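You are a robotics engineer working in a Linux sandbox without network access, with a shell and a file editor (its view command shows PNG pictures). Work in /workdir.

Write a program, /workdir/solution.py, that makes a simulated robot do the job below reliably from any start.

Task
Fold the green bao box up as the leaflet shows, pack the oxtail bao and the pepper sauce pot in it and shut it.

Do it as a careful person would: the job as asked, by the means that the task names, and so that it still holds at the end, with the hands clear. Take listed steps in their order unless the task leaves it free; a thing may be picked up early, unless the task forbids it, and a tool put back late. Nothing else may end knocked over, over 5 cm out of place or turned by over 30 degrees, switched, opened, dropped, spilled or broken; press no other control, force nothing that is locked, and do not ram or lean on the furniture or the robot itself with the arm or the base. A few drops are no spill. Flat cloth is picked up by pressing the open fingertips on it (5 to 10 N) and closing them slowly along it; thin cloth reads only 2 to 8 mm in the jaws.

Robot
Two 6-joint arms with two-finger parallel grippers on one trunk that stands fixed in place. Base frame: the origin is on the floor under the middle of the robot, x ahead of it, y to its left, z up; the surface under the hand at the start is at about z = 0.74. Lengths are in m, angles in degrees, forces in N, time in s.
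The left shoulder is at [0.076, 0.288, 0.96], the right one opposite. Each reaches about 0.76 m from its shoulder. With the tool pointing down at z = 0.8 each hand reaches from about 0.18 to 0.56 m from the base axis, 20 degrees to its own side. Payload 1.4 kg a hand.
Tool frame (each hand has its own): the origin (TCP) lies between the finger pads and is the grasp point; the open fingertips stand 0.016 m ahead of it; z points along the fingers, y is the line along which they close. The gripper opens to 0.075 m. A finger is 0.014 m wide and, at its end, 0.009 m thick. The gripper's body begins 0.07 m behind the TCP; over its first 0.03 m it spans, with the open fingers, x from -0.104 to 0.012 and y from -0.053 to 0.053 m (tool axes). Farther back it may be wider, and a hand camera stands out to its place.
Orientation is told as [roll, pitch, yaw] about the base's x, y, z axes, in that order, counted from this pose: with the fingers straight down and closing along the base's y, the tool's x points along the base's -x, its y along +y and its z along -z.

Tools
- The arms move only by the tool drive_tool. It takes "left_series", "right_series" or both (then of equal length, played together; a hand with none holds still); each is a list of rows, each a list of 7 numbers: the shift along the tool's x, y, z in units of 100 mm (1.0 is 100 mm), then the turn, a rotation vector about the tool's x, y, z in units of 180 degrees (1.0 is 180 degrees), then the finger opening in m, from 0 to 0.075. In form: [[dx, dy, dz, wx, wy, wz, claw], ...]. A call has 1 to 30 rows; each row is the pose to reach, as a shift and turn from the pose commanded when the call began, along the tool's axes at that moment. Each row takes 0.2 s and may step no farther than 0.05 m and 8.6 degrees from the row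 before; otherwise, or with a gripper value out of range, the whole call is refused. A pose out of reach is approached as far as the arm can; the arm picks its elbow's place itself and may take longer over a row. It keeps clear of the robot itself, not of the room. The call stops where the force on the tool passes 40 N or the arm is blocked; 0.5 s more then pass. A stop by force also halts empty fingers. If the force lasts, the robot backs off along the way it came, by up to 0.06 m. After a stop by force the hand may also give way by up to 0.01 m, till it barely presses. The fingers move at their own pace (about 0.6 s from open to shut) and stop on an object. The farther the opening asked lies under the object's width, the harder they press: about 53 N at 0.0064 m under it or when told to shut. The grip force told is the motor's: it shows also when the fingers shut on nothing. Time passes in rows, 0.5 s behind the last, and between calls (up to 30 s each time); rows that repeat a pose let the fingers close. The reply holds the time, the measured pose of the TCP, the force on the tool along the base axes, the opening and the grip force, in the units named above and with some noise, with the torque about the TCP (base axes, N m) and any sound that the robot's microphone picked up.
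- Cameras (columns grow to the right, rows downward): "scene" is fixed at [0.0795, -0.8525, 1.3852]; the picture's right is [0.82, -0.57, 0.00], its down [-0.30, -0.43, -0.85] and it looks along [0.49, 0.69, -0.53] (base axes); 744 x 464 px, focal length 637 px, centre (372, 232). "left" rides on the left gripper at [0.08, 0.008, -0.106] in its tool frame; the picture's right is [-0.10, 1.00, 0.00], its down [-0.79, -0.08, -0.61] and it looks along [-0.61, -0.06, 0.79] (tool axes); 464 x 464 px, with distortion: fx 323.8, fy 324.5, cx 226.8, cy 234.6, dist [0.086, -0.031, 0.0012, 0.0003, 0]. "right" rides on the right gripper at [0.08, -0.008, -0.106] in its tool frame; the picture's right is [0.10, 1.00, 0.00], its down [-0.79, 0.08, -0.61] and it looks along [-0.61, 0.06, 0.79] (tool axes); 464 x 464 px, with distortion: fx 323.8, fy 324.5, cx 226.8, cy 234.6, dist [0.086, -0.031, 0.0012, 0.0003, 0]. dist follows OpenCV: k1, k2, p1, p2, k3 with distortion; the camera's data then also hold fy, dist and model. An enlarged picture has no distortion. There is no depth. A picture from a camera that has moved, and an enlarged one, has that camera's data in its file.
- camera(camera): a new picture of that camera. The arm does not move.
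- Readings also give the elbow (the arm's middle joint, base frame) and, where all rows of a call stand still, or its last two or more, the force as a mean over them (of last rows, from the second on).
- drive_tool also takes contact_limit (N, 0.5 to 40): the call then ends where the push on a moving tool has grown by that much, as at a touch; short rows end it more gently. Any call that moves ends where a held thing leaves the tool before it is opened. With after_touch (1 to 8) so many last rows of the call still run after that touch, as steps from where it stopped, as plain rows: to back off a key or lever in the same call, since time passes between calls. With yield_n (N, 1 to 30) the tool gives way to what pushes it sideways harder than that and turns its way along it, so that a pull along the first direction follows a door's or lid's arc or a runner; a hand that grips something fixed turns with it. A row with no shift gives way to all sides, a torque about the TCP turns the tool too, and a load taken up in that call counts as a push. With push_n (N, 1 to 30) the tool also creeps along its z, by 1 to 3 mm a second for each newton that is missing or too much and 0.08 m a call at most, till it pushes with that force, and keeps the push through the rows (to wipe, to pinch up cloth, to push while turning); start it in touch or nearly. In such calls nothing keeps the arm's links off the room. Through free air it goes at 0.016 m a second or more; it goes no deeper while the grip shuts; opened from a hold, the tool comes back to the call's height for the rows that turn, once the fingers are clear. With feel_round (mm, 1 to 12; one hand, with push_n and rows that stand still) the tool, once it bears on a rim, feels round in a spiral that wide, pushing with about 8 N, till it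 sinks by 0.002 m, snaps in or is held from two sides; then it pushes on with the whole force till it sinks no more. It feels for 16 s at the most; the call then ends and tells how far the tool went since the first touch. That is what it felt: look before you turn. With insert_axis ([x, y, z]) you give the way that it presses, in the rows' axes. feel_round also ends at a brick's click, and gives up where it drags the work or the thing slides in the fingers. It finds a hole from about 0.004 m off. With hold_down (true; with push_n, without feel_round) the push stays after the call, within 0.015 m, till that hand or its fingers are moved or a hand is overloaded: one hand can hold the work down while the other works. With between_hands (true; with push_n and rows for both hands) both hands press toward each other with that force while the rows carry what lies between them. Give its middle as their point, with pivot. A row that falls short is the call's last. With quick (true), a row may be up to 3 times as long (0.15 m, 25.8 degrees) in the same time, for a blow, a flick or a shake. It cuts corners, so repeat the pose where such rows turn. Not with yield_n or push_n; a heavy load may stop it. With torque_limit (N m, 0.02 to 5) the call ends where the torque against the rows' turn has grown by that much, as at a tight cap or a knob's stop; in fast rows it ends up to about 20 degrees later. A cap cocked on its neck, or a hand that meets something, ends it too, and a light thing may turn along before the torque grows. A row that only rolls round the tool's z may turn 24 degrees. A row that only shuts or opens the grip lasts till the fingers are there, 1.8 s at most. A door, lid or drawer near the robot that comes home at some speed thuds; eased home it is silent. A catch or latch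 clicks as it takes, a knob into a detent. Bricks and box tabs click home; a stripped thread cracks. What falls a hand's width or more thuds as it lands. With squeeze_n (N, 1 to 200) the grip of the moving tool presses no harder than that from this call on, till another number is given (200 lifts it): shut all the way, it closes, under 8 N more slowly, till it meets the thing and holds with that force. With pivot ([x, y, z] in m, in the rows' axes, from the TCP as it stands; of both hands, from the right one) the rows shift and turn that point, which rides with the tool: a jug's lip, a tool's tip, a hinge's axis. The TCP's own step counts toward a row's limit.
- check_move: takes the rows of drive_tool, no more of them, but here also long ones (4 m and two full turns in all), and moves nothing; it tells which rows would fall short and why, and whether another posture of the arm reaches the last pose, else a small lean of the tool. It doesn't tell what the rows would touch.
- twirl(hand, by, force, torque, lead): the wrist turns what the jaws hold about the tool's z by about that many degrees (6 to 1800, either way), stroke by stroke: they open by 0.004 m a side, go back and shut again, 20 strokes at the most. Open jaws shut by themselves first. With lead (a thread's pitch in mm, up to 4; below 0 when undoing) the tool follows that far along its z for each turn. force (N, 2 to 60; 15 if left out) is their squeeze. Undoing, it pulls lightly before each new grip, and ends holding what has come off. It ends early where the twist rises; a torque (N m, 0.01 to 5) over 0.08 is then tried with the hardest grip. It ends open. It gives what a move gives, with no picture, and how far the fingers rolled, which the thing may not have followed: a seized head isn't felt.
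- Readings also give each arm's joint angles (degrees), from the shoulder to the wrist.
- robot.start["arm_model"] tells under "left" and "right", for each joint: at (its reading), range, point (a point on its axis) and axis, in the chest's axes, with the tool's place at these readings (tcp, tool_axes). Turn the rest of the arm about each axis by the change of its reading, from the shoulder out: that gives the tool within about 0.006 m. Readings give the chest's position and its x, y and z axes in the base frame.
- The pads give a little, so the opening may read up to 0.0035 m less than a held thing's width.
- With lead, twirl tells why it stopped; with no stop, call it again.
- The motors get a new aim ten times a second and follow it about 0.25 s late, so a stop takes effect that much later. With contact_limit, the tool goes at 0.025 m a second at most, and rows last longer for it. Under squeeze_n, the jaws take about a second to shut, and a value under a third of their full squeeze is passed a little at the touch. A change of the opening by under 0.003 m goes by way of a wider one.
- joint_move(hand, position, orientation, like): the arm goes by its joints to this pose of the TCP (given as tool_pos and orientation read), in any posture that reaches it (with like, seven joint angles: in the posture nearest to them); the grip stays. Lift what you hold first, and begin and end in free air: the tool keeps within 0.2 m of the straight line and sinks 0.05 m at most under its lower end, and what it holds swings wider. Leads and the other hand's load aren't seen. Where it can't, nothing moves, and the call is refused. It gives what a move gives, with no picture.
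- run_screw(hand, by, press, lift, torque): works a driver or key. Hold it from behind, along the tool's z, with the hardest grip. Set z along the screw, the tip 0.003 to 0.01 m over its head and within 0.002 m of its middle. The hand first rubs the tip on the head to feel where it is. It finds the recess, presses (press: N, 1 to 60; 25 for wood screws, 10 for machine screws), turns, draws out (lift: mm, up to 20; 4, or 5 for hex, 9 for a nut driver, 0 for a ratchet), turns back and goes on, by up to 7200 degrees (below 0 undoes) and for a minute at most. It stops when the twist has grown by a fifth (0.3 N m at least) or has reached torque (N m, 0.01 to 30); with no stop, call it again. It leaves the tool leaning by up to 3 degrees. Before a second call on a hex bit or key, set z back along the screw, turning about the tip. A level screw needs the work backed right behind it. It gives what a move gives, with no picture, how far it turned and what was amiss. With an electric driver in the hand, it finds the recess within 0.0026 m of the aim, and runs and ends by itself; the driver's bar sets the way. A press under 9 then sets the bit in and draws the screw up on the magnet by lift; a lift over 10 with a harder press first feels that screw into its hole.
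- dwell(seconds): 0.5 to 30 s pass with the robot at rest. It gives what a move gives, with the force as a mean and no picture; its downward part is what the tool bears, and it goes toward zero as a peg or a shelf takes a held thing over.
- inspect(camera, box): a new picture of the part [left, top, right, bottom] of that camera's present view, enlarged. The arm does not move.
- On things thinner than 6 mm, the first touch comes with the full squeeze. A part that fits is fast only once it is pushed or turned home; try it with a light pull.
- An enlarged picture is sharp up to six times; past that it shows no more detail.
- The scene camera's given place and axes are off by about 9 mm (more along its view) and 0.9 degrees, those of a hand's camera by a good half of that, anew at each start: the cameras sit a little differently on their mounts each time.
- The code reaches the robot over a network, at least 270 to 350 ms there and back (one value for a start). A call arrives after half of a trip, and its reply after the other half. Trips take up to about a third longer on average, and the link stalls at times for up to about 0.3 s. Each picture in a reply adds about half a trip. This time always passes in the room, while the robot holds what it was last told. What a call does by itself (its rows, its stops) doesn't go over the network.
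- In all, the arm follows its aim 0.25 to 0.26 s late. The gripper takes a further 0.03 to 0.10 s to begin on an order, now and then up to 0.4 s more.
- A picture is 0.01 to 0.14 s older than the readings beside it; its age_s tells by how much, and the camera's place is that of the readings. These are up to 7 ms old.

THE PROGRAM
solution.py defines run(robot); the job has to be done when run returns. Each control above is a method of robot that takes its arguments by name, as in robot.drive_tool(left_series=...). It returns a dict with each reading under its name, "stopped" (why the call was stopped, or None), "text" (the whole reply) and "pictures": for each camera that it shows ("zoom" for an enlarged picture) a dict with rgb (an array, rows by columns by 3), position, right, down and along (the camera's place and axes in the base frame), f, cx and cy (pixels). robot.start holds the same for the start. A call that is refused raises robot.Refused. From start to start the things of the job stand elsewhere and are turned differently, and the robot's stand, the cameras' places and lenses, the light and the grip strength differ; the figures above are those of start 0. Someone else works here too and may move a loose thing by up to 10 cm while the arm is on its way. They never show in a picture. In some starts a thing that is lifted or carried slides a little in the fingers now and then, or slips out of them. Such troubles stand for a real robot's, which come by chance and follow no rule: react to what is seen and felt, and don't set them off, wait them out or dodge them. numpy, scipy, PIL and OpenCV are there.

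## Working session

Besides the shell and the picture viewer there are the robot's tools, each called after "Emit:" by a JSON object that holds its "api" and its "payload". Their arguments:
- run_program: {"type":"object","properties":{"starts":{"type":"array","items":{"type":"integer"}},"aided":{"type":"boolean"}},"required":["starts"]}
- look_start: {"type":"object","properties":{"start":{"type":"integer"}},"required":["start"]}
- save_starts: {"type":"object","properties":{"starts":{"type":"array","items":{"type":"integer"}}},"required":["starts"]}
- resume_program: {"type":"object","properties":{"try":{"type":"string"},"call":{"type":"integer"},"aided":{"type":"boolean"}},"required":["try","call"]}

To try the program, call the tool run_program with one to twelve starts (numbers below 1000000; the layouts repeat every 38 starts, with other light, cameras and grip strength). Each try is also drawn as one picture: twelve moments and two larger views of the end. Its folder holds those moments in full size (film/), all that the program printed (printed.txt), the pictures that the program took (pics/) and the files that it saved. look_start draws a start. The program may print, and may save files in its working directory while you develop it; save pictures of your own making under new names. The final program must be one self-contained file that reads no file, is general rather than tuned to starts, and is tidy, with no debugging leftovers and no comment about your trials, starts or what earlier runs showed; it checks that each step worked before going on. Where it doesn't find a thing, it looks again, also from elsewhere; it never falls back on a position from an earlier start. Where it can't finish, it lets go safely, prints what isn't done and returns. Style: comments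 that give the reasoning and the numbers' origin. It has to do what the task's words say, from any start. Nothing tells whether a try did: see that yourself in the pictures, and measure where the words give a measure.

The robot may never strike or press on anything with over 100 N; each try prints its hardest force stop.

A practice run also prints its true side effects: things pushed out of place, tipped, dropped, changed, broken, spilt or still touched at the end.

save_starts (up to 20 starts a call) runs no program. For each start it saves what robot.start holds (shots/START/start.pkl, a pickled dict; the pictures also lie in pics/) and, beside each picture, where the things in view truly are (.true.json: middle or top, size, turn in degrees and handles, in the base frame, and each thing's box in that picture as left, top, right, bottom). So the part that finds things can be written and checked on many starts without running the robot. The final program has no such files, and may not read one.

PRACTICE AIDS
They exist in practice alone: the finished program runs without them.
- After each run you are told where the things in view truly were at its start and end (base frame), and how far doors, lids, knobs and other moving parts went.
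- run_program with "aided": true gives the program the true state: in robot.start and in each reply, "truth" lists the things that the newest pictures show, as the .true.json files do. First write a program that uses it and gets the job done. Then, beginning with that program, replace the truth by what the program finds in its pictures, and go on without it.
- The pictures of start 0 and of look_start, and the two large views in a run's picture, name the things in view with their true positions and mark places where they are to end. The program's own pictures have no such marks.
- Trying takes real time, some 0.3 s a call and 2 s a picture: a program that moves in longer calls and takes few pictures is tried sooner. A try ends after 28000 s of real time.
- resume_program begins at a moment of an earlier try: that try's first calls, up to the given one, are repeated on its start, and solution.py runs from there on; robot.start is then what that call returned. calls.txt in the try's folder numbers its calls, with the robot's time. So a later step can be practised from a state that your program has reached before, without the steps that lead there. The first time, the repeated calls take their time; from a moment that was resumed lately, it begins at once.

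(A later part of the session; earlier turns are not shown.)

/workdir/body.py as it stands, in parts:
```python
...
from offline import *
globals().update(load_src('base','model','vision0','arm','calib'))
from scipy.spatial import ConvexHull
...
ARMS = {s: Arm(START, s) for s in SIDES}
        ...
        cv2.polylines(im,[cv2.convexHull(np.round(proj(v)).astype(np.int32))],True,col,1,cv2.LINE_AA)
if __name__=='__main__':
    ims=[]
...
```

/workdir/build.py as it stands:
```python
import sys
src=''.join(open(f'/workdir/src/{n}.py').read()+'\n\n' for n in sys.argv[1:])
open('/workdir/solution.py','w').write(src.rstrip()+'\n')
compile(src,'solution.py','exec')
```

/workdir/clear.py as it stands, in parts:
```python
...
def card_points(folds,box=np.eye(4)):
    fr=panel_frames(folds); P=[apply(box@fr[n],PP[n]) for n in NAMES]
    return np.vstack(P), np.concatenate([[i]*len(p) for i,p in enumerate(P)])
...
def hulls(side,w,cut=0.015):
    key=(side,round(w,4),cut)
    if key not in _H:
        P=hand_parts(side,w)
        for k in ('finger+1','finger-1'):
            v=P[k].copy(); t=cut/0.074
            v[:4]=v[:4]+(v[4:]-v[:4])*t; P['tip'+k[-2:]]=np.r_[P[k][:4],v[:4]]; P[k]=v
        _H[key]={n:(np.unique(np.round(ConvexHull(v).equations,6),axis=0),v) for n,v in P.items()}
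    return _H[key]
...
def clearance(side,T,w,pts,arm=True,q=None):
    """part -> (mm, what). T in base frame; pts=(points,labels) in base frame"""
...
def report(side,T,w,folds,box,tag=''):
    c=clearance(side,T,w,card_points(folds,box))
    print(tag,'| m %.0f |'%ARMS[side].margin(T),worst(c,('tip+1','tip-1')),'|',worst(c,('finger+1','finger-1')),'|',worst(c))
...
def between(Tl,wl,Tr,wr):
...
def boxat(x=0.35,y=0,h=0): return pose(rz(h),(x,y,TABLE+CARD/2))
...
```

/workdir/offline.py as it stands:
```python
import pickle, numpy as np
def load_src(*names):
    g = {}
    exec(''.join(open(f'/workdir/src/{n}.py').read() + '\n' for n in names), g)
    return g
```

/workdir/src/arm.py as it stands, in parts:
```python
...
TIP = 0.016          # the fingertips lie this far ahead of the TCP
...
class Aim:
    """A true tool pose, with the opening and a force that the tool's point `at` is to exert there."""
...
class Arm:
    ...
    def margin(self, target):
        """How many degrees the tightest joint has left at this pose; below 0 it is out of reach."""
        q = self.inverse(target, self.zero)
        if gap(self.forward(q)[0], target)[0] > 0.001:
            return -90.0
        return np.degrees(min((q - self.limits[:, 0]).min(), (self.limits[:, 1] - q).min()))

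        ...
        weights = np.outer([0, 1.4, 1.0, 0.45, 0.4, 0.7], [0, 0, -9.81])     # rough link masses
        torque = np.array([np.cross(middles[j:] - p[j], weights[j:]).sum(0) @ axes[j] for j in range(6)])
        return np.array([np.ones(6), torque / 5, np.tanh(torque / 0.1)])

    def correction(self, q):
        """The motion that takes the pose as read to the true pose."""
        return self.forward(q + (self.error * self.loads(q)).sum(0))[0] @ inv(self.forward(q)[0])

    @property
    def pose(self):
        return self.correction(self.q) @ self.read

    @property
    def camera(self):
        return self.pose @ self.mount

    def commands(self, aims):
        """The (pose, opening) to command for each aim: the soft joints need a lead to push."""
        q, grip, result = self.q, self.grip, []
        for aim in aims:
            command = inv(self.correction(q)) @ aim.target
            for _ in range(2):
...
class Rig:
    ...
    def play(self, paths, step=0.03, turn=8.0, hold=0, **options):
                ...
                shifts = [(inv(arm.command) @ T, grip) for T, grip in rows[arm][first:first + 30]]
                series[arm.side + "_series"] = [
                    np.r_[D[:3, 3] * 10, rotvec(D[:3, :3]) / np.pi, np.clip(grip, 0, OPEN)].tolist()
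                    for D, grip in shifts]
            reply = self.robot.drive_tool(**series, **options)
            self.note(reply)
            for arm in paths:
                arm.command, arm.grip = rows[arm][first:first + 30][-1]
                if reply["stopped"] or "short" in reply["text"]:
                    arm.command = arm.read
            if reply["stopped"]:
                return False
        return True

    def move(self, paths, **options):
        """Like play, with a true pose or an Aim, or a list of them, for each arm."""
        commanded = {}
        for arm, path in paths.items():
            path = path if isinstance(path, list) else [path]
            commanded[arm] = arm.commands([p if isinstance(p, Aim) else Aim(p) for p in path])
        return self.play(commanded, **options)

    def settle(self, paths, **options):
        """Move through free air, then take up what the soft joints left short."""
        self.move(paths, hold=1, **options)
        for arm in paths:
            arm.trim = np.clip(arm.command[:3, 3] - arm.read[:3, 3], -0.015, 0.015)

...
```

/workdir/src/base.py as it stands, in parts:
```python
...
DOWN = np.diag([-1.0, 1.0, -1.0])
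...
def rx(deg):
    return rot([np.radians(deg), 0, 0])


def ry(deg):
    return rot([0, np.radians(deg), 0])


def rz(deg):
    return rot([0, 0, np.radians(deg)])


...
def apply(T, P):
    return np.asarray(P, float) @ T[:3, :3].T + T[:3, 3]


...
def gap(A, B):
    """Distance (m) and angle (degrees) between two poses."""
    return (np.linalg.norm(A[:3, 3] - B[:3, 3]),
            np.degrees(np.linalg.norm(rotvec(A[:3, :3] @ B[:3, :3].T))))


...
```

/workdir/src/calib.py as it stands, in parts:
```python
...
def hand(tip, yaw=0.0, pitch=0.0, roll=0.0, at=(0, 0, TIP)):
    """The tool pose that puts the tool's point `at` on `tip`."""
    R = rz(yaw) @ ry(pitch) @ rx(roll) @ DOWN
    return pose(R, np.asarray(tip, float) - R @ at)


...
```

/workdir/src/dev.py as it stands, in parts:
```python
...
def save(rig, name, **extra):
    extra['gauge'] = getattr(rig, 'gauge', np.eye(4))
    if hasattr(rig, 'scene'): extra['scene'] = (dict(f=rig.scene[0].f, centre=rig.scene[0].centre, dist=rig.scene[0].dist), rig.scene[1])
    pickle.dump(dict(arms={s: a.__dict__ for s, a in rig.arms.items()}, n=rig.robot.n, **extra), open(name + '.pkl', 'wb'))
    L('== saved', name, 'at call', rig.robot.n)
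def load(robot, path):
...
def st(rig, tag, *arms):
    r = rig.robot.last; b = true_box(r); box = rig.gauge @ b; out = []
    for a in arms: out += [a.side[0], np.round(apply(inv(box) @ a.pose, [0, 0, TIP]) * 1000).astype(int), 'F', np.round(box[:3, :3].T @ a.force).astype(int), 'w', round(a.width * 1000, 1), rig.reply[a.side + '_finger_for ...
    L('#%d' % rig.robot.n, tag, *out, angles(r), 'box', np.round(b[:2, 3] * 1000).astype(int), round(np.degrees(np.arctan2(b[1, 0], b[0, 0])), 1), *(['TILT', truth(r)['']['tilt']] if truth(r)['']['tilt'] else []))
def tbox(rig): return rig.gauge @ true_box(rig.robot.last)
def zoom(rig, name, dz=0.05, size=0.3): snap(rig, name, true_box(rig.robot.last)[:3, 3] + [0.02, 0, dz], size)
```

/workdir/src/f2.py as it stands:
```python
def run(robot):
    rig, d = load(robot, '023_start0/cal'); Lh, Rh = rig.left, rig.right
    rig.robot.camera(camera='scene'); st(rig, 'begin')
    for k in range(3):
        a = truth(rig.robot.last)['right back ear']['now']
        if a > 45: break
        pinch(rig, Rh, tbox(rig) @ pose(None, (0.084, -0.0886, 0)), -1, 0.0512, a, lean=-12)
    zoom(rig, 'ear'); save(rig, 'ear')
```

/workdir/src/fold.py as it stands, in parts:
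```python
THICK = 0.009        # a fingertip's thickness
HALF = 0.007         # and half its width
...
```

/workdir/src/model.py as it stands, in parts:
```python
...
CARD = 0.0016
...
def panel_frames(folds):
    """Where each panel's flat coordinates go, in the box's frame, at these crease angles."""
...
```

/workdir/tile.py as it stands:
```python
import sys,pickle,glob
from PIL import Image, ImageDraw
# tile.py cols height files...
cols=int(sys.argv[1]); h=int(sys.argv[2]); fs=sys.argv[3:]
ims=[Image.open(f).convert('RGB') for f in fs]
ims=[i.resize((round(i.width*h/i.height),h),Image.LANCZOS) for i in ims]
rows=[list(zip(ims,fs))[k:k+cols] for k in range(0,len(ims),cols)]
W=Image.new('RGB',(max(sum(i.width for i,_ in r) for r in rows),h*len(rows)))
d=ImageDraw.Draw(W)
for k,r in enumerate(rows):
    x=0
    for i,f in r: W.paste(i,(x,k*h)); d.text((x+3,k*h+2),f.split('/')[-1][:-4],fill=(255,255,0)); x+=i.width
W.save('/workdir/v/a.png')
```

```bash
cd /workdir; cat > plan1.py <<'EOF'
from clear import *
import itertools
box=boxat(0.37)
def tipT(folds,yaw,pitch,roll,r,Y):
    fr=panel_frames(folds)['back']; R=rz(yaw)@ry(pitch)@rx(roll)@DOWN
    cs=np.array([[x,y,TIP] for x in(-.007,.007) for y in(-.009,.009)]); n=fr[:3,2]
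    lead=((cs-[0,0,TIP])@R.T@n).max()
    return box@hand(apply(fr,[0.056+r,Y,-0.0008-lead]),yaw,pitch,roll), R[:,2]@n
for wall,ear in ((20,25),(35,20),(50,10),(70,0),(90,0),(115,0),(145,0)):
    folds={'back':wall,'right back ear':ear}; pts=card_points(folds,box); res=[]
    for yaw,pitch,roll in itertools.product(range(-30,121,10),range(-70,46,10),range(-40,81,10)):
        T,d=tipT(folds,yaw,pitch,roll,0.052,-0.08)
        if d<-0.45 or d>0.6 or T[2,2]>-0.2: continue
        c=clearance('right',T,0,pts,arm=False)
        s=min(min(v[0] for k,v in c.items() if not k.startswith(('tip','finger'))),3*min(c['finger+1'][0],c['finger-1'][0])+8)
        res.append((s,yaw,pitch,roll,T))
    res.sort(key=lambda r:-r[0]); k=0
    for s,yaw,pitch,roll,T in res[:400]:
        if ARMS['right'].margin(T)>4:
            report('right',T,0,folds,box,f'wall {wall} y{yaw} p{pitch} r{roll}'); k+=1
            if k==3: break
EOF
time python3 plan1.py
```

```text
wall 20 y-20 p-20 r70 | m 32 | tip+1-back -6 | finger+1-right back ear -6 | camera-table -9
wall 20 y10 p-10 r70 | m 18 | tip+1-back -4 | finger+1-right wing -7 | body-table -7
wall 20 y10 p-30 r60 | m 27 | tip+1-back -6 | finger-1-right wing -7 | camera-table -12
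wall 35 y0 p0 r70 | m 19 | tip+1-right back ear -4 | finger+1-right back ear -6 | body-right wing -5
wall 35 y0 p10 r70 | m 18 | tip+1-back -3 | finger+1-right back ear -4 | body-table -10
wall 35 y-10 p10 r70 | m 21 | tip+1-right back ear -4 | finger+1-right back ear -6 | body-table -10
wall 50 y0 p10 r70 | m 18 | tip+1-right back ear -2 | finger+1-right back ear -3 | body-right wing -5
wall 50 y0 p0 r70 | m 19 | tip+1-right back ear -3 | finger+1-right back ear -5 | body-right wing -4
wall 50 y-10 p20 r60 | m 26 | tip+1-right back ear -3 | finger+1-right back ear -5 | body-right wing -8
wall 70 y0 p30 r50 | m 10 | tip-1-right back ear 0 | finger-1-right back ear 1 | body-right wing 4
wall 70 y10 p20 r60 | m 6 | tip+1-back 0 | finger+1-back 2 | body-right wing 3
wall 70 y-20 p40 r30 | m 8 | tip-1-back -0 | finger-1-right back ear 1 | body-right wing 2
wall 90 y10 p20 r60 | m 13 | tip-1-right back ear 0 | finger-1-right back ear 4 | body-table 19
wall 90 y10 p20 r50 | m 12 | tip-1-right back ear 1 | finger-1-right back ear 4 | camera-right wing 17
wall 90 y20 p10 r50 | m 9 | tip+1-back 0 | finger+1-right wing 4 | body-right wing 15
wall 115 y10 p20 r50 | m 19 | tip-1-right back ear 1 | finger-1-right back ear 7 | camera-right wing 30
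wall 115 y20 p0 r60 | m 26 | tip-1-right back ear 1 | finger-1-right back ear 6 | body-right wing 27
wall 115 y30 p-10 r60 | m 17 | tip-1-back 1 | finger+1-right back ear 6 | body-right wing 26
wall 145 y20 p-20 r40 | m 47 | tip-1-back 0 | finger-1-right back ear 7 | camera-right wing 27
wall 145 y30 p-30 r40 | m 42 | tip-1-back 1 | finger-1-right back ear 6 | body-right wing 28
wall 145 y20 p0 r60 | m 29 | tip-1-back 0 | finger-1-right back ear 6 | body-right top 28
real	1m3.428s
user	1m3.420s
sys	0m0.172s
```

```bash
cd /workdir; cat > plan2.py <<'EOF'
from clear import *
import itertools,sys
box=boxat(0.37)
def search(tag,folds,panel,point,w=0,face=-1,yaws=range(-105,121,15),pitches=range(-75,61,15),rolls=range(-45,91,15),n=3,side='right',finger=0):
    fr=panel_frames(folds)[panel]; nn=-face*fr[:3,2]; pts=card_points(folds,box); res=[]
    ys=(-.009,.009) if w==0 else (finger*w/2,finger*(w/2+.009))
    cs=np.array([[x,y,TIP] for x in(-.007,.007) for y in ys]); mid=cs.mean(0)
    for yaw,pitch,roll in itertools.product(yaws,pitches,rolls):
        R=rz(yaw)@ry(pitch)@rx(roll)@DOWN; d=R[:,2]@nn
        if d<-0.2 or R[2,2]>0.1: continue
        lead=((cs-mid)@R.T@nn).max()
        T=box@hand(apply(fr,[point[0],point[1],0])-nn*(lead+.0008),yaw,pitch,roll,mid)
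        c=clearance(side,T,w,pts,arm=False)
        s=min(min(v[0] for k,v in c.items() if not k.startswith(('tip','finger'))),3*min(c['finger+1'][0],c['finger-1'][0])+8,30)
        res.append((s,yaw,pitch,roll,T))
    res.sort(key=lambda r:-r[0]); out=[]
    for s,yaw,pitch,roll,T in res[:60]:
        m=ARMS[side].margin(T)
        if m>4: out.append((min(s,25)+0.15*min(m,40),yaw,pitch,roll,T))
    for s,yaw,pitch,roll,T in sorted(out,key=lambda r:-r[0])[:n]: report(side,T,w,folds,box,f'{tag} y{yaw} p{pitch} r{roll}')
if __name__=='__main__':
    for front in (0,85):
      for e in (0,45,90,120,150):
        search(f'front {front} ear {e}',{'back':83,'front':front,'right back ear':e},'right back ear',(0.056+0.03,-0.0886-0.038),n=2)
EOF
time python3 plan2.py
```

```text
front 0 ear 0 y-15 p30 r30 | m 20 | tip-1-right back ear 1 | finger-1-right back ear 3 | body-table 17
front 0 ear 0 y15 p0 r60 | m 23 | tip+1-right back ear 1 | finger+1-right back ear 2 | body-right wing 23
front 0 ear 45 y-15 p0 r60 | m 32 | tip+1-right back ear 1 | finger+1-right back ear 4 | body-right inner 23
front 0 ear 45 y-30 p15 r45 | m 45 | tip-1-right back ear 0 | finger+1-right back ear 4 | body-right wing 17
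front 0 ear 90 y-45 p0 r60 | m 20 | tip+1-right back ear -0 | finger+1-right back ear 6 | body-right inner 25
front 0 ear 90 y-45 p15 r45 | m 36 | tip+1-right back ear 1 | finger+1-right back ear 7 | body-right inner 20
front 0 ear 120 y120 p-30 r-45 | m 26 | tip-1-right back ear 1 | finger-1-right back ear 6 | body-right wing 25
front 0 ear 120 y-45 p-30 r45 | m 24 | tip+1-right back ear 2 | finger+1-right back ear 7 | camera-front 24
front 0 ear 150 y105 p0 r-45 | m 41 | tip-1-right back ear 0 | finger-1-right back ear 7 | body-right wing 36
front 0 ear 150 y75 p-30 r-45 | m 40 | tip-1-right back ear 1 | finger-1-right back ear 6 | body-floor 28
front 85 ear 0 y-15 p30 r30 | m 20 | tip-1-right back ear 1 | finger-1-right back ear 3 | body-table 17
front 85 ear 0 y15 p0 r60 | m 23 | tip+1-right back ear 1 | finger+1-right back ear 2 | body-right wing 23
front 85 ear 45 y-15 p0 r60 | m 32 | tip+1-right back ear 1 | finger+1-right back ear 4 | body-right inner 23
front 85 ear 45 y-30 p15 r45 | m 45 | tip-1-right back ear 0 | finger+1-right back ear 4 | body-right wing 17
front 85 ear 90 y-30 p0 r60 | m 33 | tip+1-right back ear 1 | finger+1-right back ear 6 | body-right wing 21
front 85 ear 90 y-30 p-15 r60 | m 27 | tip+1-right back ear 1 | finger+1-right back ear 7 | body-right outer 21
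front 85 ear 120 y105 p-45 r-30 | m 32 | tip-1-right back ear 1 | finger-1-right back ear 5 | camera-right inner 18
front 85 ear 120 y90 p-45 r-15 | m 39 | tip-1-right back ear 0 | finger-1-right back ear 3 | body-right wing 17
front 85 ear 150 y105 p-15 r-30 | m 46 | tip-1-right back ear 0 | finger-1-right back ear 5 | body-right wing 18
front 85 ear 150 y90 p-15 r-30 | m 50 | tip-1-right back ear 1 | finger-1-right back ear 3 | body-right front ear 19
real	0m47.637s
user	0m47.608s
sys	0m0.169s
```

```bash
cd /workdir; python3 - <<'EOF'
import re
s=open('src/arm.py').read()
s=s.replace('''                if reply["stopped"] or "short" in reply["text"]:
                    arm.command = arm.read''','''                if reply["stopped"] or gap(arm.command, arm.read)[0] > 0.06:
                    arm.command = arm.read''')
open('src/arm.py','w').write(s)
EOF
cat > src/f3.py <<'EOF'
def hold(rig, arm, box, x, y, width=0.055, force=15, lean=35):
    s = 1 if arm is rig.left else -1
    T = lambda z: box @ hand([x, y, z], -s * 90, -lean, 0, (HALF, 0, TIP))
    rig.settle({arm: [Aim(T(0.09), width), T(0.012)]}, squeeze_n=200)
    rig.move({arm: T(-0.003)}, step=0.008)
    rig.move({arm: Aim(T(0.001), None, (0, 0, -force), (HALF, 0, TIP))}, step=0.01, hold=1)

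def lift(rig, arm, box, x, hinge, length, N=3, top=25):
    s = 1 if arm is rig.left else -1
    at = np.array([0, -s * THICK, TIP])
    def f(y, z, roll, inward=0, down=0):
        return Aim(box @ hand([x, s * y, z], 0, 0, -s * roll, at), 0.0, box[:3, :3] @ [0, -s * inward, -down], at)
    edge = hinge + length
    rig.settle({arm: [f(edge + 0.007, 0.05, 0), f(edge + 0.007, 0.007, 0)]}, squeeze_n=200)
    rig.move({arm: f(edge + 0.007, -0.004, 0)}, step=0.005, hold=1); st(rig, 'down', arm)
    rig.move({arm: f(edge, -0.001, 0, N + 2, 2)}, step=0.01, hold=2); st(rig, 'caught', arm)
    rig.move({arm: [f(hinge + length * np.cos(a), length * np.sin(a) - 0.0015, np.degrees(a), N) for a in np.radians(np.linspace(0, top, 4)[1:])]}, turn=8.5, hold=0); st(rig, 'lifted', arm)
    return f

def run(robot):
    rig, d = load(robot, '023_start0/cal'); Lh, Rh = rig.left, rig.right
    rig.robot.camera(camera='scene'); st(rig, 'begin')
    hold(rig, Lh, tbox(rig), 0.0, 0.05); st(rig, 'held', Lh)
    f = lift(rig, Rh, tbox(rig), 0.0, 0.160, 0.0674)
    rig.move({Rh: f(0.195, 0.02, 35)}, step=0.01); st(rig, 'under', Rh); zoom(rig, 'under')
    rig.move({Rh: [f(0.25, 0.02, 35), f(0.25, 0.08, 10)]}); st(rig, 'away', Rh)
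    f = lift(rig, Rh, tbox(rig), 0.088, 0.0886, 0.0512, N=2.5)
    rig.move({Rh: f(0.12, 0.017, 45)}, step=0.01); st(rig, 'under', Rh); zoom(rig, 'ear')
    save(rig, 'under')
EOF
python3 build.py base model vision0 arm calib dev fold f3
```

```text
(no output)
```

Emit:
{"api": "resume_program", "payload": {"try": "023_start0", "call": 82, "aided": true}}

```text
start 0: the program ran to its end; ended at 173 s after 17 calls; force stops 0; side effects: bao box is still touched; bao box right back ear is still touched; picture: runs/026_start0/film.png
truly, at the start (base frame, m): green bao box middle [0.37, -0.074, 0.741], turned -84.0 degrees; oxtail bao middle [0.436, 0.278, 0.761], turned 51.0 degrees; green bao box inside top [0.374, -0.074, 0.742], turned -84.0 degrees; pepper sauce pot middle [0.504, -0.331, 0.756], turned -177.0 degrees; green bao box left wall top middle [0.354, 0.085, 0.741], turned to 0.0 degrees (shut 90.0, open 0.0); green bao box left outer wall middle [0.358, 0.049, 0.741], turned to -0.0 degrees (shut 90.0, open 0.0); green bao box left inner wall middle [0.351, 0.12, 0.741], turned to 0.0 degrees (shut 90.0, open 0.0); green bao box left front ear middle [0.272, 0.029, 0.741], turned to -0.0 degrees (shut 90.0, open 0.0); green bao box left back ear middle [0.446, 0.047, 0.741], turned to 0.0 degrees (shut 90.0, open 0.0); green bao box right wall top middle [0.387, -0.234, 0.741], turned to 0.0 degrees (shut 90.0, open 0.0); green bao box right inner wall middle [0.39, -0.269, 0.741], turned to 0.0 degrees (shut 90.0, open 0.0); green bao box right outer wall middle [0.383, -0.198, 0.741], turned to -0.0 degrees (shut 90.0, open 0.0); green bao box right front ear middle [0.294, -0.196, 0.741], turned to -0.0 degrees (shut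 90.0, open 0.0); green bao box front wall middle [0.282, -0.083, 0.741], turned to 0.0 degrees (shut 90.0, open 0.0); green bao box right back ear middle [0.469, -0.178, 0.741], turned to 0.0 degrees (shut 90.0, open 0.0); green bao box back wall middle [0.46, -0.065, 0.741], turned to -0.0 degrees (shut 90.0, open 0.0)
truly, at the end (base frame, m): green bao box middle [0.353, -0.025, 0.741], turned -87.0 degrees; oxtail bao middle [0.436, 0.278, 0.761], turned 51.0 degrees; green bao box inside top [0.357, -0.024, 0.742], turned -87.0 degrees; pepper sauce pot middle [0.504, -0.331, 0.756], turned -177.0 degrees; green bao box right back ear middle [0.447, -0.133, 0.746], turned to 11.0 degrees (shut 90.0, open 0.0); green bao box left outer wall middle [0.347, 0.1, 0.741], turned to 0.0 degrees (shut 90.0, open 0.0); green bao box right wall top middle [0.361, -0.185, 0.741], turned to 0.7 degrees (shut 90.0, open 0.0); green bao box right outer wall middle [0.36, -0.149, 0.741], turned to 0.3 degrees (shut 90.0, open 0.0); green bao box right inner wall middle [0.363, -0.22, 0.742], turned to 0.9 degrees (shut 90.0, open 0.0); green bao box back wall middle [0.443, -0.02, 0.741], turned to 0.0 degrees (shut 90.0, open 0.0); green bao box left back ear middle [0.435, 0.093, 0.741], turned to 0.0 degrees (shut 90.0, open 0.0); green bao box right lid wing middle [0.537, -0.123, 0.741], turned to 0.1 degrees (shut 90.0, open 0.0); green bao box left wall top middle [0.345, 0.135, 0.741], turned to -0.0 degrees (shut 90.0, open 0.0); green bao box front wall middle [0.264, -0.029, 0.741], turned to 0.1 degrees (shut 90.0, open 0.0); green bao box left front ear middle [0.26, 0.084, 0.741], turned to 0.0 degrees (shut 90.0, open 0.0); green bao box left inner wall middle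 [0.343, 0.171, 0.741], turned to -0.0 degrees (shut 90.0, open 0.0)
truly, parts that move: green bao box left wall top turns from 90 (shut) to 0 (open) degrees: 0 at the start, 0 to 0 on the way, -0 at the end; green bao box left outer wall turns from 90 (shut) to 0 (open) degrees: -0 at the start, -0 to -0 on the way, 0 at the end; green bao box left inner wall turns from 90 (shut) to 0 (open) degrees: 0 at the start, 0 to 0 on the way, -0 at the end; green bao box left front ear turns from 90 (shut) to 0 (open) degrees: -0 at the start, -0 to -0 on the way, 0 at the end; green bao box left back ear turns from 90 (shut) to 0 (open) degrees: 0 at the start, 0 to 0 on the way, 0 at the end; green bao box right wall top turns from 90 (shut) to 0 (open) degrees: 0 at the start, 0 to 8.9 on the way, 0.7 at the end; green bao box right inner wall turns from 90 (shut) to 0 (open) degrees: 0 at the start, 0 to 8.8 on the way, 0.9 at the end; green bao box right outer wall turns from 90 (shut) to 0 (open) degrees: -0 at the start, -0 to 2.4 on the way, 0.3 at the end
```

```bash
cd /workdir; R=$(ls -d runs/*|tail -1); echo $R; cat $R/log.txt $R/printed.txt; python3 tile.py 3 400 $R/s_*
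```

```text
runs/026_start0
resume left off by [0.0004, 0.2]
resume right off by [0.0006, 0.2439]
#83 begin  box [353, -24] 2.8
#86 held l [0, 47, 3] F [1, 1, 16] w 54.7 0.0  box [353, -25] 2.9
#88 down r [0, -243, -2] F [0, -1, 3] w 0.1 35.7  box [353, -25] 2.9
#89 caught r [0, -234, -1] F [1, -5, 2] w 0.1 36.2  box [353, -25] 2.9
#90 lifted r [-1, -230, 22] F [-4, -3, 1] w 0.1 36.0 riw=9 row=2 rwt=9 box [353, -25] 2.9
#91 under r [0, -231, 6] F [0, -9, 1] w 0.1 35.7 riw=5 rwt=4 box [353, -25] 2.9
#93 away r [-2, -259, 75] F [0, 0, -1] w 0.1 36.0  box [353, -25] 2.8
#95 down r [88, -155, -2] F [0, 0, 3] w 0.1 35.8  box [353, -25] 2.9
#96 caught r [87, -145, -2] F [1, -4, 3] w 0.1 35.4  box [353, -25] 2.9
#97 lifted r [88, -144, 9] F [3, -2, -1] w 0.1 35.6 rbe=14 box [353, -25] 2.9
#98 under r [87, -143, 4] F [-3, -5, 1] w 0.1 35.7 rbe=11 box [353, -25] 2.9
== saved under at call 99
```

View /workdir/v/a.png

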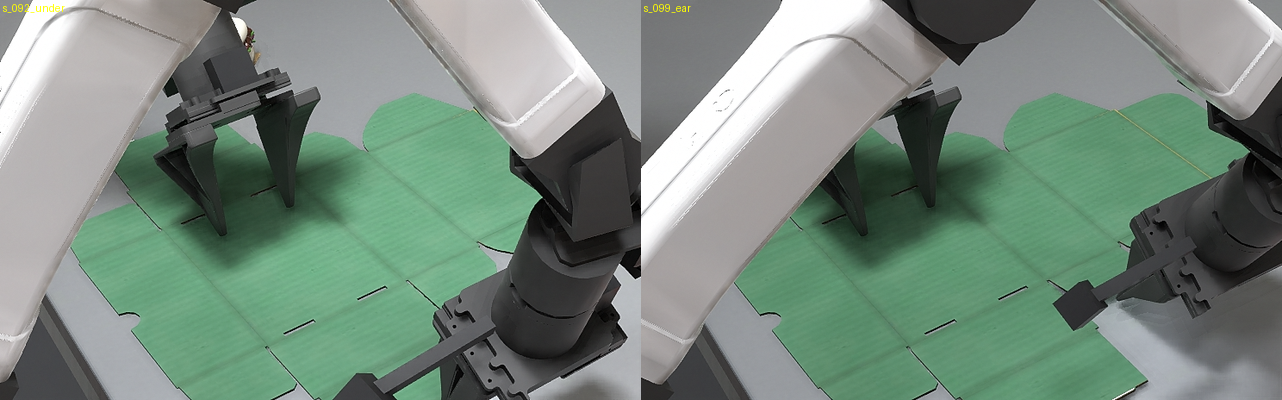

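```bash
cd /workdir; python3 - <<'EOF'
s=open('src/f3.py').read()
a=s.index("    rig.move({arm: [f(hinge + length * np.cos(a)"); b=s.index("def run")
s=s[:a]+'''    for lo, hi in ((0, top / 2), (top / 2, top)):
        rig.move({arm: [f(hinge + length * np.cos(a), length * np.sin(a), 0, N) for a in np.radians(np.linspace(lo, hi, 4)[1:])]}, hold=0); st(rig, 'lifted', arm)
    return f

'''+'''def run(robot):
    rig, d = load(robot, '023_start0/cal'); Lh, Rh = rig.left, rig.right
    rig.robot.camera(camera='scene'); st(rig, 'begin')
    hold(rig, Lh, tbox(rig), 0.0, 0.05); st(rig, 'held', Lh)
    f = lift(rig, Rh, tbox(rig), 0.0, 0.160, 0.0674, top=50)
    rig.move({Rh: f(0.19, 0.035, 10)}, step=0.01); st(rig, 'under', Rh)
    rig.move({Rh: f(0.18, 0.025, 35)}, step=0.01); st(rig, 'under', Rh); zoom(rig, 'under')
    rig.move({Rh: [f(0.25, 0.02, 35), f(0.25, 0.08, 10)]}); st(rig, 'away', Rh)
    f = lift(rig, Rh, tbox(rig), 0.088, 0.0886, 0.0512, N=2.5, top=40)
    rig.move({Rh: f(0.122, 0.02, 20)}, step=0.01); st(rig, 'under', Rh)
    rig.move({Rh: f(0.118, 0.018, 55)}, step=0.01); st(rig, 'under', Rh); zoom(rig, 'ear')
    save(rig, 'under')
'''
open('src/f3.py','w').write(s)
EOF
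python3 build.py base model vision0 arm calib dev fold f3
```

```text
(no output)
```

Emit:
{"api": "resume_program", "payload": {"try": "023_start0", "call": 82, "aided": true}}

```text
start 0: the program ran to its end; ended at 179 s after 21 calls; force stops 0; side effects: bao box is still touched; bao box right back ear is still touched; picture: runs/027_start0/film.png
truly, at the start (base frame, m): green bao box middle [0.37, -0.074, 0.741], turned -84.0 degrees; oxtail bao middle [0.436, 0.278, 0.761], turned 51.0 degrees; green bao box inside top [0.374, -0.074, 0.742], turned -84.0 degrees; pepper sauce pot middle [0.504, -0.331, 0.756], turned -177.0 degrees; green bao box left wall top middle [0.354, 0.085, 0.741], turned to 0.0 degrees (shut 90.0, open 0.0); green bao box left outer wall middle [0.358, 0.049, 0.741], turned to -0.0 degrees (shut 90.0, open 0.0); green bao box left inner wall middle [0.351, 0.12, 0.741], turned to 0.0 degrees (shut 90.0, open 0.0); green bao box left front ear middle [0.272, 0.029, 0.741], turned to -0.0 degrees (shut 90.0, open 0.0); green bao box left back ear middle [0.446, 0.047, 0.741], turned to 0.0 degrees (shut 90.0, open 0.0); green bao box right wall top middle [0.387, -0.234, 0.741], turned to 0.0 degrees (shut 90.0, open 0.0); green bao box right inner wall middle [0.39, -0.269, 0.741], turned to 0.0 degrees (shut 90.0, open 0.0); green bao box right outer wall middle [0.383, -0.198, 0.741], turned to -0.0 degrees (shut 90.0, open 0.0); green bao box right front ear middle [0.294, -0.196, 0.741], turned to -0.0 degrees (shut 90.0, open 0.0); green bao box front wall middle [0.282, -0.083, 0.741], turned to 0.0 degrees (shut 90.0, open 0.0); green bao box right back ear middle [0.469, -0.178, 0.741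], turned to 0.0 degrees (shut 90.0, open 0.0); green bao box back wall middle [0.46, -0.065, 0.741], turned to -0.0 degrees (shut 90.0, open 0.0)
truly, at the end (base frame, m): green bao box middle [0.353, -0.024, 0.741], turned -87.0 degrees; oxtail bao middle [0.436, 0.278, 0.761], turned 51.0 degrees; green bao box inside top [0.357, -0.024, 0.742], turned -87.0 degrees; pepper sauce pot middle [0.504, -0.331, 0.756], turned -177.0 degrees; green bao box right back ear middle [0.447, -0.132, 0.747], turned to 13.3 degrees (shut 90.0, open 0.0); green bao box left outer wall middle [0.347, 0.1, 0.741], turned to 0.1 degrees (shut 90.0, open 0.0); green bao box right wall top middle [0.362, -0.184, 0.741], turned to 3.6 degrees (shut 90.0, open 0.0); green bao box right outer wall middle [0.36, -0.149, 0.741], turned to 0.0 degrees (shut 90.0, open 0.0); green bao box right inner wall middle [0.364, -0.219, 0.748], turned to 7.2 degrees (shut 90.0, open 0.0); green bao box back wall middle [0.443, -0.02, 0.741], turned to 0.0 degrees (shut 90.0, open 0.0); green bao box left back ear middle [0.435, 0.093, 0.741], turned to 0.0 degrees (shut 90.0, open 0.0); green bao box right lid wing middle [0.537, -0.123, 0.741], turned to 0.1 degrees (shut 90.0, open 0.0); green bao box left wall top middle [0.345, 0.136, 0.741], turned to -0.0 degrees (shut 90.0, open 0.0); green bao box front wall middle [0.264, -0.029, 0.741], turned to 0.1 degrees (shut 90.0, open 0.0); green bao box left front ear middle [0.26, 0.084, 0.741], turned to 0.0 degrees (shut 90.0, open 0.0); green bao box left inner wall middle [0.343, 0.171, 0.741], turned to -0.0 degrees (shut 90.0, open 0.0)
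truly, parts that move: green bao box left wall top turns from 90 (shut) to 0 (open) degrees: 0 at the start, 0 to 0 on the way, -0 at the end; green bao box left outer wall turns from 90 (shut) to 0 (open) degrees: -0 at the start, -0 to 0.1 on the way, 0.1 at the end; green bao box left inner wall turns from 90 (shut) to 0 (open) degrees: 0 at the start, 0 to 0 on the way, -0 at the end; green bao box left front ear turns from 90 (shut) to 0 (open) degrees: -0 at the start, -0 to -0 on the way, 0 at the end; green bao box left back ear turns from 90 (shut) to 0 (open) degrees: 0 at the start, 0 to 0 on the way, 0 at the end; green bao box right wall top turns from 90 (shut) to 0 (open) degrees: 0 at the start, 0 to 20.4 on the way, 3.6 at the end; green bao box right inner wall turns from 90 (shut) to 0 (open) degrees: 0 at the start, 0 to 28.6 on the way, 7.2 at the end; green bao box right outer wall turns from 90 (shut) to 0 (open) degrees: -0 at the start, -0.1 to 2.4 on the way, 0 at the end
```

```bash
cd /workdir; R=$(ls -d runs/*|tail -1); echo $R; cat $R/log.txt $R/printed.txt; python3 tile.py 3 400 $R/s_*
```

```text
runs/027_start0
resume left off by [0.0004, 0.2]
resume right off by [0.0006, 0.2439]
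#83 begin  box [353, -24] 2.8
#86 held l [-1, 47, 3] F [0, 2, 16] w 55.2 0.1  box [353, -25] 2.8
#88 down r [0, -244, -2] F [2, -1, 2] w 0.0 37.5  box [353, -25] 2.8
#89 caught r [-1, -234, -1] F [0, -5, 2] w 0.0 37.5  box [353, -25] 2.8
#90 lifted r [-1, -231, 25] F [1, -3, 0] w 0.0 37.2 riw=9 row=2 rwt=9 box [353, -25] 2.8
#91 lifted r [-1, -212, 50] F [0, -3, 0] w 0.0 37.1 riw=29 rwt=20 box [353, -25] 2.8
#92 under r [0, -222, 36] F [3, -7, 4] w 0.0 37.2 riw=23 rwt=12 box [353, -25] 2.8
#93 under r [0, -231, 6] F [-1, -10, 2] w 0.0 37.4 riw=7 rwt=2 box [353, -24] 2.8
#95 away r [-1, -260, 75] F [3, 0, 0] w 0.0 37.9 riw=7 rwt=4 box [353, -24] 2.8
#97 down r [88, -155, -2] F [0, 0, 3] w 0.0 37.0 riw=7 rwt=4 box [353, -24] 2.8
#98 caught r [87, -145, -2] F [-3, -5, 3] w 0.0 36.8 riw=7 rwt=4 box [353, -24] 2.8
#99 lifted r [87, -145, 9] F [0, -2, 0] w 0.0 37.2 rbe=11 riw=7 rwt=4 box [353, -24] 2.8
#100 lifted r [87, -138, 27] F [0, -2, 1] w 0.0 37.2 rbe=33 riw=7 rwt=4 box [353, -24] 2.8
#101 under r [88, -142, 15] F [4, -3, 0] w 0.0 37.3 rbe=20 riw=7 rwt=4 box [353, -24] 2.8
#102 under r [87, -142, 5] F [-6, -5, 4] w 0.0 37.9 rbe=13 riw=7 rwt=4 box [353, -24] 2.9
== saved under at call 103
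```

```bash
cd /workdir
cat > src/fold.py <<'EOF'
THICK = 0.009        # a fingertip's thickness
HALF = 0.007         # and half its width


def grasp_axes(arm, yaw, pitch, roll):
    """A hand's axes in the box's frame. The angles are the right hand's; the left one mirrors them."""
    return rz(-arm.sign * yaw) @ ry(pitch) @ rx(-arm.sign * roll) @ DOWN


def touch(box, arm, point, toward, angles, push=(0, 0, 0), width=0.0, finger=0):
    """The aim that puts a fingertip's foremost corner, seen along `toward`, on a point of the box's frame."""
    R = grasp_axes(arm, *angles)
    middle = np.array([0, finger * (width + THICK) / 2, TIP])
    half = np.array([HALF, THICK / 2 if finger else THICK + width / 2, 0])
    at = middle + half * np.clip(R.T @ toward / 0.15, -1, 1)
    return Aim(box @ pose(R, point - R @ at), width, box[:3, :3] @ push, at)


def keyed(keys, x):
    keys = np.array(keys, float)
    return [np.interp(x, keys[:, 0], column) for column in keys[:, 1:].T]


def hold(rig, arm, box, x, y, width=0.055, force=15, lean=38):
    f = lambda z, N=0: touch(box, arm, [x, y, z], [0, 0, -1], (90, -lean, 0), (0, 0, -N), width)
    rig.settle({arm: [f(0.1), f(0.012)]}, squeeze_n=200)
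    rig.move({arm: f(-0.003)}, step=0.008)
    rig.move({arm: f(0.001, force)}, step=0.01, hold=1)
    return f(0.1)


def carry(rig, arm, box, hinge, out, length, top, angles, N=3):
    """Hook a flat flap's edge and carry it up. hinge: point on the crease; out: direction to the edge."""
    out, up = np.array(out, float), np.array([0, 0, 1.0])

    def f(a, r=length, z=0.0, push=0, down=0):
        along = out * np.cos(np.radians(a)) + up * np.sin(np.radians(a))
        return touch(box, arm, hinge + along * r + up * z, -out - up, angles, -along * push - up * down)

    clear = length + 0.007
    rig.settle({arm: [f(0, clear, 0.06), f(0, clear, 0.007)]}, squeeze_n=200)
    rig.move({arm: f(0, clear, -0.004)}, step=0.005, hold=1)
    rig.move({arm: f(0, length, -0.001, N + 2, 2)}, step=0.01, hold=2); st(rig, 'caught', arm)
    rig.move({arm: [f(a, push=N) for a in np.linspace(0, top, int(top / 9) + 1)[1:]]}, hold=1); st(rig, 'carried', arm)
    rig.move({arm: [f(top, length + 0.015), f(top * 0.6, length + 0.02), f(top * 0.3, length + 0.02)]}, hold=1); st(rig, 'let go', arm)


def sweep(rig, arm, box, folds, name, point, a0, a1, keys, face=-1):
    """Aims that push a panel from angle a0 to a1 with the shut fingertips on a point of it."""
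    aims = []
    for a in np.linspace(a0, a1, int(abs(a1 - a0) / 10) + 2):
        frame = panel_frames({**folds, name: a})[name]
        aims.append(touch(box, arm, apply(frame, [*point, face * CARD / 2]), -face * frame[:3, 2], keyed(keys, a)))
    return aims
EOF
python3 - <<'EOF'
s=open('/workdir/src/arm.py').read()
if 'def sign' not in s:
    s=s.replace('''    @property
    def pose(self):''','''    @property
    def sign(self):
        return 1 if self.side == "left" else -1

    @property
    def pose(self):''')
open('/workdir/src/arm.py','w').write(s)
s=open('/workdir/body.py').read()
s=s.replace("'arm','calib'))","'arm','calib','fold'))")
open('/workdir/body.py','w').write(s)
EOF
cat > plan3.py <<'EOF'
from clear import *
Lh,Rh=ARMS['left'],ARMS['right']
for x in (0.32,0.40):
    box=boxat(x); print('x',x)
    H=touch(box,Lh,[0.025,0.01,0],[0,0,-1],(90,-38,0),width=0.045).target; report('left',H,0.045,{},box,'hold')
    for a in (0,45,80):
        T=touch(box,Rh,np.array([-0.056-0.0663*np.cos(np.radians(a)),-0.025,0.0663*np.sin(np.radians(a))]),np.array([1,0,-1]),(90,-8,0)).target
        report('right',T,0,{'front':a},box,'carry %d'%a); print('   ',between(H,0.045,T,0))
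    H=touch(box,Lh,[0,0.2,0],[0,0,-1],(90,-40,0),width=0.075).target; report('left',H,0.075,{'back':120,'front':85},box,'hold')
    keys=[(20,10,0,65),(50,10,5,65),(70,10,20,60),(90,10,20,58),(115,15,10,55),(145,25,-20,45)]
    for a,e in ((20,35),(35,30),(50,25),(70,20),(90,20),(115,10),(145,0)):
        f={'front':85,'right back ear':e}
        T=sweep(None,Rh,box,f,'back',(0.056+0.052,-0.08),a,a,keys)[0].target
        report('right',T,0,{**f,'back':a},box,'back %d'%a)
    print('   ',between(H,0.075,T,0))
EOF
python3 plan3.py
```

```text
x 0.32
hold | m 54 | tip+1-back -1 | finger+1-floor 8 | camera-left outer 19
carry 0 | m 52 | tip-1-front -1 | finger+1-front 12 | body-right front ear 64
    j5-j6 28
carry 45 | m 56 | tip-1-front -1 | finger+1-front 12 | body-front 64
    j5-j6 16
carry 80 | m 51 | tip-1-front -1 | finger+1-front 12 | body-front 64
    j5-j6 -2
hold | m 34 | tip+1-table 1 | finger+1-left inner 8 | body-left wing 18
back 20 | m 23 | tip+1-back -4 | finger+1-right wing -9 | body-right wing -10
back 35 | m 23 | tip+1-back -3 | finger+1-right wing -9 | body-right wing -15
back 50 | m 23 | tip+1-back -2 | finger+1-right wing -1 | body-right wing -11
back 70 | m 26 | tip-1-back 1 | finger+1-right back ear 1 | body-right wing 2
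back 90 | m 29 | tip-1-back 2 | finger-1-right back ear 4 | body-right wing 17
back 115 | m 33 | tip-1-back 2 | finger-1-right back ear 6 | camera-right wing 24
back 145 | m 41 | tip-1-back 2 | finger-1-back 7 | body-right back ear 30
    body-finger+1 177
x 0.4
hold | m 56 | tip+1-back -1 | finger+1-floor 8 | camera-left outer 19
carry 0 | m 62 | tip-1-front -1 | finger+1-front 12 | body-right front ear 64
    j5-j6 28
carry 45 | m 51 | tip-1-front -1 | finger+1-front 12 | body-front 64
    j5-j6 14
carry 80 | m 44 | tip-1-front -1 | finger+1-front 12 | body-front 64
    j5-j6 -7
hold | m 33 | tip+1-table 1 | finger-1-left inner 8 | body-left wing 18
back 20 | m -90 | tip+1-back -4 | finger+1-right wing -9 | body-right wing -10
back 35 | m -90 | tip+1-back -3 | finger+1-right wing -9 | body-right wing -15
back 50 | m 9 | tip+1-back -2 | finger+1-right wing -1 | body-right wing -11
back 70 | m -90 | tip-1-back 1 | finger+1-right back ear 1 | body-right wing 2
back 90 | m -90 | tip-1-back 2 | finger-1-right back ear 4 | body-right wing 17
back 115 | m 16 | tip-1-back 2 | finger-1-right back ear 6 | camera-right wing 24
back 145 | m 40 | tip-1-back 2 | finger-1-back 7 | body-right back ear 30
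    body-finger+1 177
```

```bash
cd /workdir; cat > src/f3.py <<'EOF'
def run(robot):
    rig, d = load(robot, '023_start0/cal'); Lh, Rh = rig.left, rig.right
    rig.robot.camera(camera='scene'); st(rig, 'begin')
    up = hold(rig, Lh, tbox(rig), 0.025, 0.02, 0.045, 18); st(rig, 'held', Lh)
    carry(rig, Rh, tbox(rig), np.array([-0.056, -0.025, 0]), (-1, 0, 0), 0.0663, 75, (90, -18, 0))
    rig.move({Lh: up})
    up = hold(rig, Lh, tbox(rig), 0.0, 0.2, 0.075, 15, 40); st(rig, 'held', Lh)
    keys = [(15, 90, -15, -35), (60, 90, -15, -15), (145, 90, -15, 0)]
    sw = lambda a, b: sweep(rig, Rh, tbox(rig), {}, 'front', (-0.056 - 0.052, -0.04), a, b, keys)
    rig.move({Rh: sw(20, 145)}, hold=1); st(rig, 'over', Rh)
    rig.robot.dwell(seconds=5)
    rig.move({Rh: sw(145, 55)}, hold=1); st(rig, 'back', Rh)
    rig.move({Rh: touch(tbox(rig), Rh, [-0.12, -0.06, 0.12], [0, 0, -1], (60, -15, 0))})
    rig.move({Rh: touch(tbox(rig), Rh, [0.0, -0.15, 0.12], [0, 0, -1], (0, -10, 0))})
    save(rig, 'front')
    carry(rig, Rh, tbox(rig), np.array([0.088, -0.0886, 0]), (0, -1, 0), 0.0512, 55, (0, -10, 0), 2.5)
    save(rig, 'ear')
    box = tbox(rig); T = lambda x, y, z, *a: touch(box, Rh, [x, y, z], [0, 1, 0], a)
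    rig.settle({Rh: T(0.098, -0.15, 0.010, 5, -5, 30)}); st(rig, 'before', Rh)
    rig.move({Rh: [T(0.098, -0.128, 0.011, 5, -5, 35), T(0.1, -0.118, 0.017, 10, 0, 60)]}, step=0.01); st(rig, 'under', Rh)
    rig.move({Rh: [T(0.102, -0.1, 0.019, 10, 0, 65)]}, step=0.01); st(rig, 'under', Rh)
    keys = [(20, 10, 0, 65), (50, 10, 5, 65), (70, 10, 20, 60), (90, 10, 20, 58), (115, 15, 10, 55), (145, 25, -20, 45)]
    sw = lambda a, b: sweep(rig, Rh, tbox(rig), {}, 'back', (0.056 + 0.052, -0.076), a, b, keys)
    for a, b in ((24, 26), (26, 60), (60, 95), (95, 120), (120, 145)):
        rig.move({Rh: sw(a, b)}, step=0.015, hold=1); st(rig, 'back %d' % b, Rh)
        if b in (60, 145): zoom(rig, 'back')
    rig.robot.dwell(seconds=5)
    rig.move({Rh: sw(145, 62)}, hold=1); st(rig, 'back', Rh); zoom(rig, 'end')
    save(rig, 'back')
EOF
python3 build.py base model vision0 arm calib dev fold f3
```

```text
(no output)
```

Emit:
{"api": "resume_program", "payload": {"try": "023_start0", "call": 82, "aided": true}}

```text
start 0: the program ran to its end; ended at 223 s after 36 calls; force stops 0; side effects: bao box right back ear is still touched; bao box left inner is still touched; picture: runs/028_start0/film.png
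truly, at the start (base frame, m): green bao box middle [0.37, -0.074, 0.741], turned -84.0 degrees; oxtail bao middle [0.436, 0.278, 0.761], turned 51.0 degrees; green bao box inside top [0.374, -0.074, 0.742], turned -84.0 degrees; pepper sauce pot middle [0.504, -0.331, 0.756], turned -177.0 degrees; green bao box left wall top middle [0.354, 0.085, 0.741], turned to 0.0 degrees (shut 90.0, open 0.0); green bao box left outer wall middle [0.358, 0.049, 0.741], turned to -0.0 degrees (shut 90.0, open 0.0); green bao box left inner wall middle [0.351, 0.12, 0.741], turned to 0.0 degrees (shut 90.0, open 0.0); green bao box left front ear middle [0.272, 0.029, 0.741], turned to -0.0 degrees (shut 90.0, open 0.0); green bao box left back ear middle [0.446, 0.047, 0.741], turned to 0.0 degrees (shut 90.0, open 0.0); green bao box right wall top middle [0.387, -0.234, 0.741], turned to 0.0 degrees (shut 90.0, open 0.0); green bao box right inner wall middle [0.39, -0.269, 0.741], turned to 0.0 degrees (shut 90.0, open 0.0); green bao box right outer wall middle [0.383, -0.198, 0.741], turned to -0.0 degrees (shut 90.0, open 0.0); green bao box right front ear middle [0.294, -0.196, 0.741], turned to -0.0 degrees (shut 90.0, open 0.0); green bao box front wall middle [0.282, -0.083, 0.741], turned to 0.0 degrees (shut 90.0, open 0.0); green bao box right back ear middle [0.469, -0.178, 0.741], turned to 0.0 degrees (shut 90.0, open 0.0); green bao box back wall middle [0.46, -0.065, 0.741], turned to -0.0 degrees (shut 90.0, open 0.0)
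truly, at the end (base frame, m): green bao box middle [0.37, -0.007, 0.743], turned -79.0 degrees; oxtail bao middle [0.436, 0.278, 0.761], turned 51.0 degrees; green bao box inside top [0.374, -0.006, 0.744], turned -79.0 degrees; pepper sauce pot middle [0.504, -0.331, 0.756], turned -177.0 degrees; green bao box left inner wall middle [0.332, 0.185, 0.741], turned to 0.8 degrees (shut 90.0, open 0.0); green bao box right back ear middle [0.474, -0.072, 0.766], turned to 99.9 degrees (shut 90.0, open 0.0); green bao box left wall top middle [0.339, 0.15, 0.741], turned to 0.8 degrees (shut 90.0, open 0.0); green bao box right outer wall middle [0.395, -0.129, 0.743], turned to -0.1 degrees (shut 90.0, open 0.0); green bao box left outer wall middle [0.346, 0.115, 0.742], turned to -1.6 degrees (shut 90.0, open 0.0); green bao box right wall top middle [0.402, -0.164, 0.743], turned to 0.1 degrees (shut 90.0, open 0.0); green bao box back wall middle [0.458, 0.011, 0.742], turned to -1.6 degrees (shut 90.0, open 0.0); green bao box right inner wall middle [0.409, -0.199, 0.743], turned to 0.1 degrees (shut 90.0, open 0.0); green bao box left back ear middle [0.434, 0.121, 0.742], turned to 0.6 degrees (shut 90.0, open 0.0); green bao box left front ear middle [0.262, 0.086, 0.743], turned to 0.6 degrees (shut 90.0, open 0.0); green bao box right lid wing middle [0.567, -0.078, 0.741], turned to 0.2 degrees (shut 90.0, open 0.0); green bao box right front ear middle [0.307, -0.136, 0.743], turned to 0.0 degrees (shut 90.0, open 0.0)
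truly, parts that move: green bao box left wall top turns from 90 (shut) to 0 (open) degrees: 0 at the start, -0.5 to 0.8 on the way, 0.8 at the end; green bao box left outer wall turns from 90 (shut) to 0 (open) degrees: -0 at the start, -1.6 to 1 on the way, -1.6 at the end; green bao box left inner wall turns from 90 (shut) to 0 (open) degrees: 0 at the start, 0 to 0.8 on the way, 0.8 at the end; green bao box left front ear turns from 90 (shut) to 0 (open) degrees: -0 at the start, -0 to 0.6 on the way, 0.6 at the end; green bao box left back ear turns from 90 (shut) to 0 (open) degrees: 0 at the start, 0 to 0.7 on the way, 0.6 at the end; green bao box right wall top turns from 90 (shut) to 0 (open) degrees: 0 at the start, 0 to 0.1 on the way, 0.1 at the end; green bao box right inner wall turns from 90 (shut) to 0 (open) degrees: 0 at the start, 0 to 0.1 on the way, 0.1 at the end; green bao box right outer wall turns from 90 (shut) to 0 (open) degrees: -0 at the start, -0.1 to 0.1 on the way, -0.1 at the end
```

```bash
cd /workdir; R=$(ls -d runs/*|tail -1); echo $R; cat $R/log.txt $R/printed.txt; python3 tile.py 3 400 $R/s_*
```

```text
runs/028_start0
resume left off by [0.0004, 0.2]
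resume right off by [0.0006, 0.2439]
#83 begin  box [353, -24] 2.8
#86 held l [23, 18, 3] F [1, 1, 18] w 44.7 0.0  box [354, -25] 2.9
#89 caught r [-129, -18, 1] F [-6, -1, 4] w 0.1 40.7  box [354, -25] 2.9
#90 carried r [-83, -22, 60] F [2, 1, 0] w 0.1 41.1  box [354, -25] 2.9
   #91 drive_tool None {'right hand out of reach, approached as far as the arm can': "row 5 (row 5: the arm would meet the robot's body; short by 0.003 m and 0.0 degrees)"}
#91 let go r [-141, -17, 37] F [1, 0, 1] w 0.1 41.2  box [354, -25] 2.9
#95 held l [-2, 197, 3] F [1, 0, 15] w 74.8 0.2  box [340, -14] 2.9
   #96 drive_tool None {'right hand out of reach, approached as far as the arm can': "row 1 (row 1: the arm would meet the robot's body; short by 0.008 m and 7.0 degrees)"}
#96 over r [-128, -29, 37] F [0, 0, 0] w 0.1 40.2  box [340, -14] 2.9
#98 back r [-96, -48, 33] F [1, 0, 0] w 0.1 41.1  box [340, -14] 2.9
== saved front at call 100
#103 caught r [94, -145, -1] F [-2, -5, 3] w 0.1 40.6  box [340, -14] 3.2
#104 carried r [94, -133, 34] F [-2, -2, 0] w 0.1 41.0 rbe=41 box [340, -14] 3.2
#105 let go r [97, -167, 21] F [1, 0, 1] w 0.1 40.6 rbe=16 box [340, -14] 3.2
== saved ear at call 105
#106 before r [95, -159, 4] F [0, -1, 1] w 0.1 41.1 rbe=16 box [340, -14] 3.2
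#107 under r [92, -131, 8] F [-5, -1, 2] w 0.1 40.6 rbe=24 box [340, -14] 3.2
#108 under r [93, -124, 14] F [-2, -5, 4] w 0.1 40.7 rbe=32 box [343, -13] 4.2
#109 back 26 r [99, -90, 10] F [-3, -1, 1] w 0.1 40.8 rbe=97 box [350, -11] 6.0
#110 back 60 r [90, -83, 34] F [-1, 0, 0] w 0.1 41.2 low=1 rbe=106 box [351, -11] 6.4 TILT 2
   #112 drive_tool None {'right hand out of reach, approached as far as the arm can': 'row 2 (row 2: joint 4 at its end (1 is at the shoulder); short by 0.003 m and 4.0 degrees)'}
#112 back 95 r [85, -81, 35] F [-3, 0, 1] w 0.1 41.6 rbe=108 box [351, -11] 6.3
#113 back 120 r [61, -78, 28] F [2, 0, -1] w 0.1 40.9 rbe=116 box [351, -11] 6.3
#114 back 145 r [39, -75, 14] F [2, 1, -1] w 0.1 40.6 rbe=115 box [351, -11] 6.3
   #117 drive_tool None {'right hand out of reach, approached as far as the arm can': 'row 11 (row 11: joint 4 at its end (1 is at the shoulder); short by 0.012 m and 1.0 degrees)'}
#117 back r [52, -84, 36] F [-1, 0, 1] w 0.1 41.2 bw=-2 low=-2 rbe=100 box [370, -7] 11.4
== saved back at call 118
```

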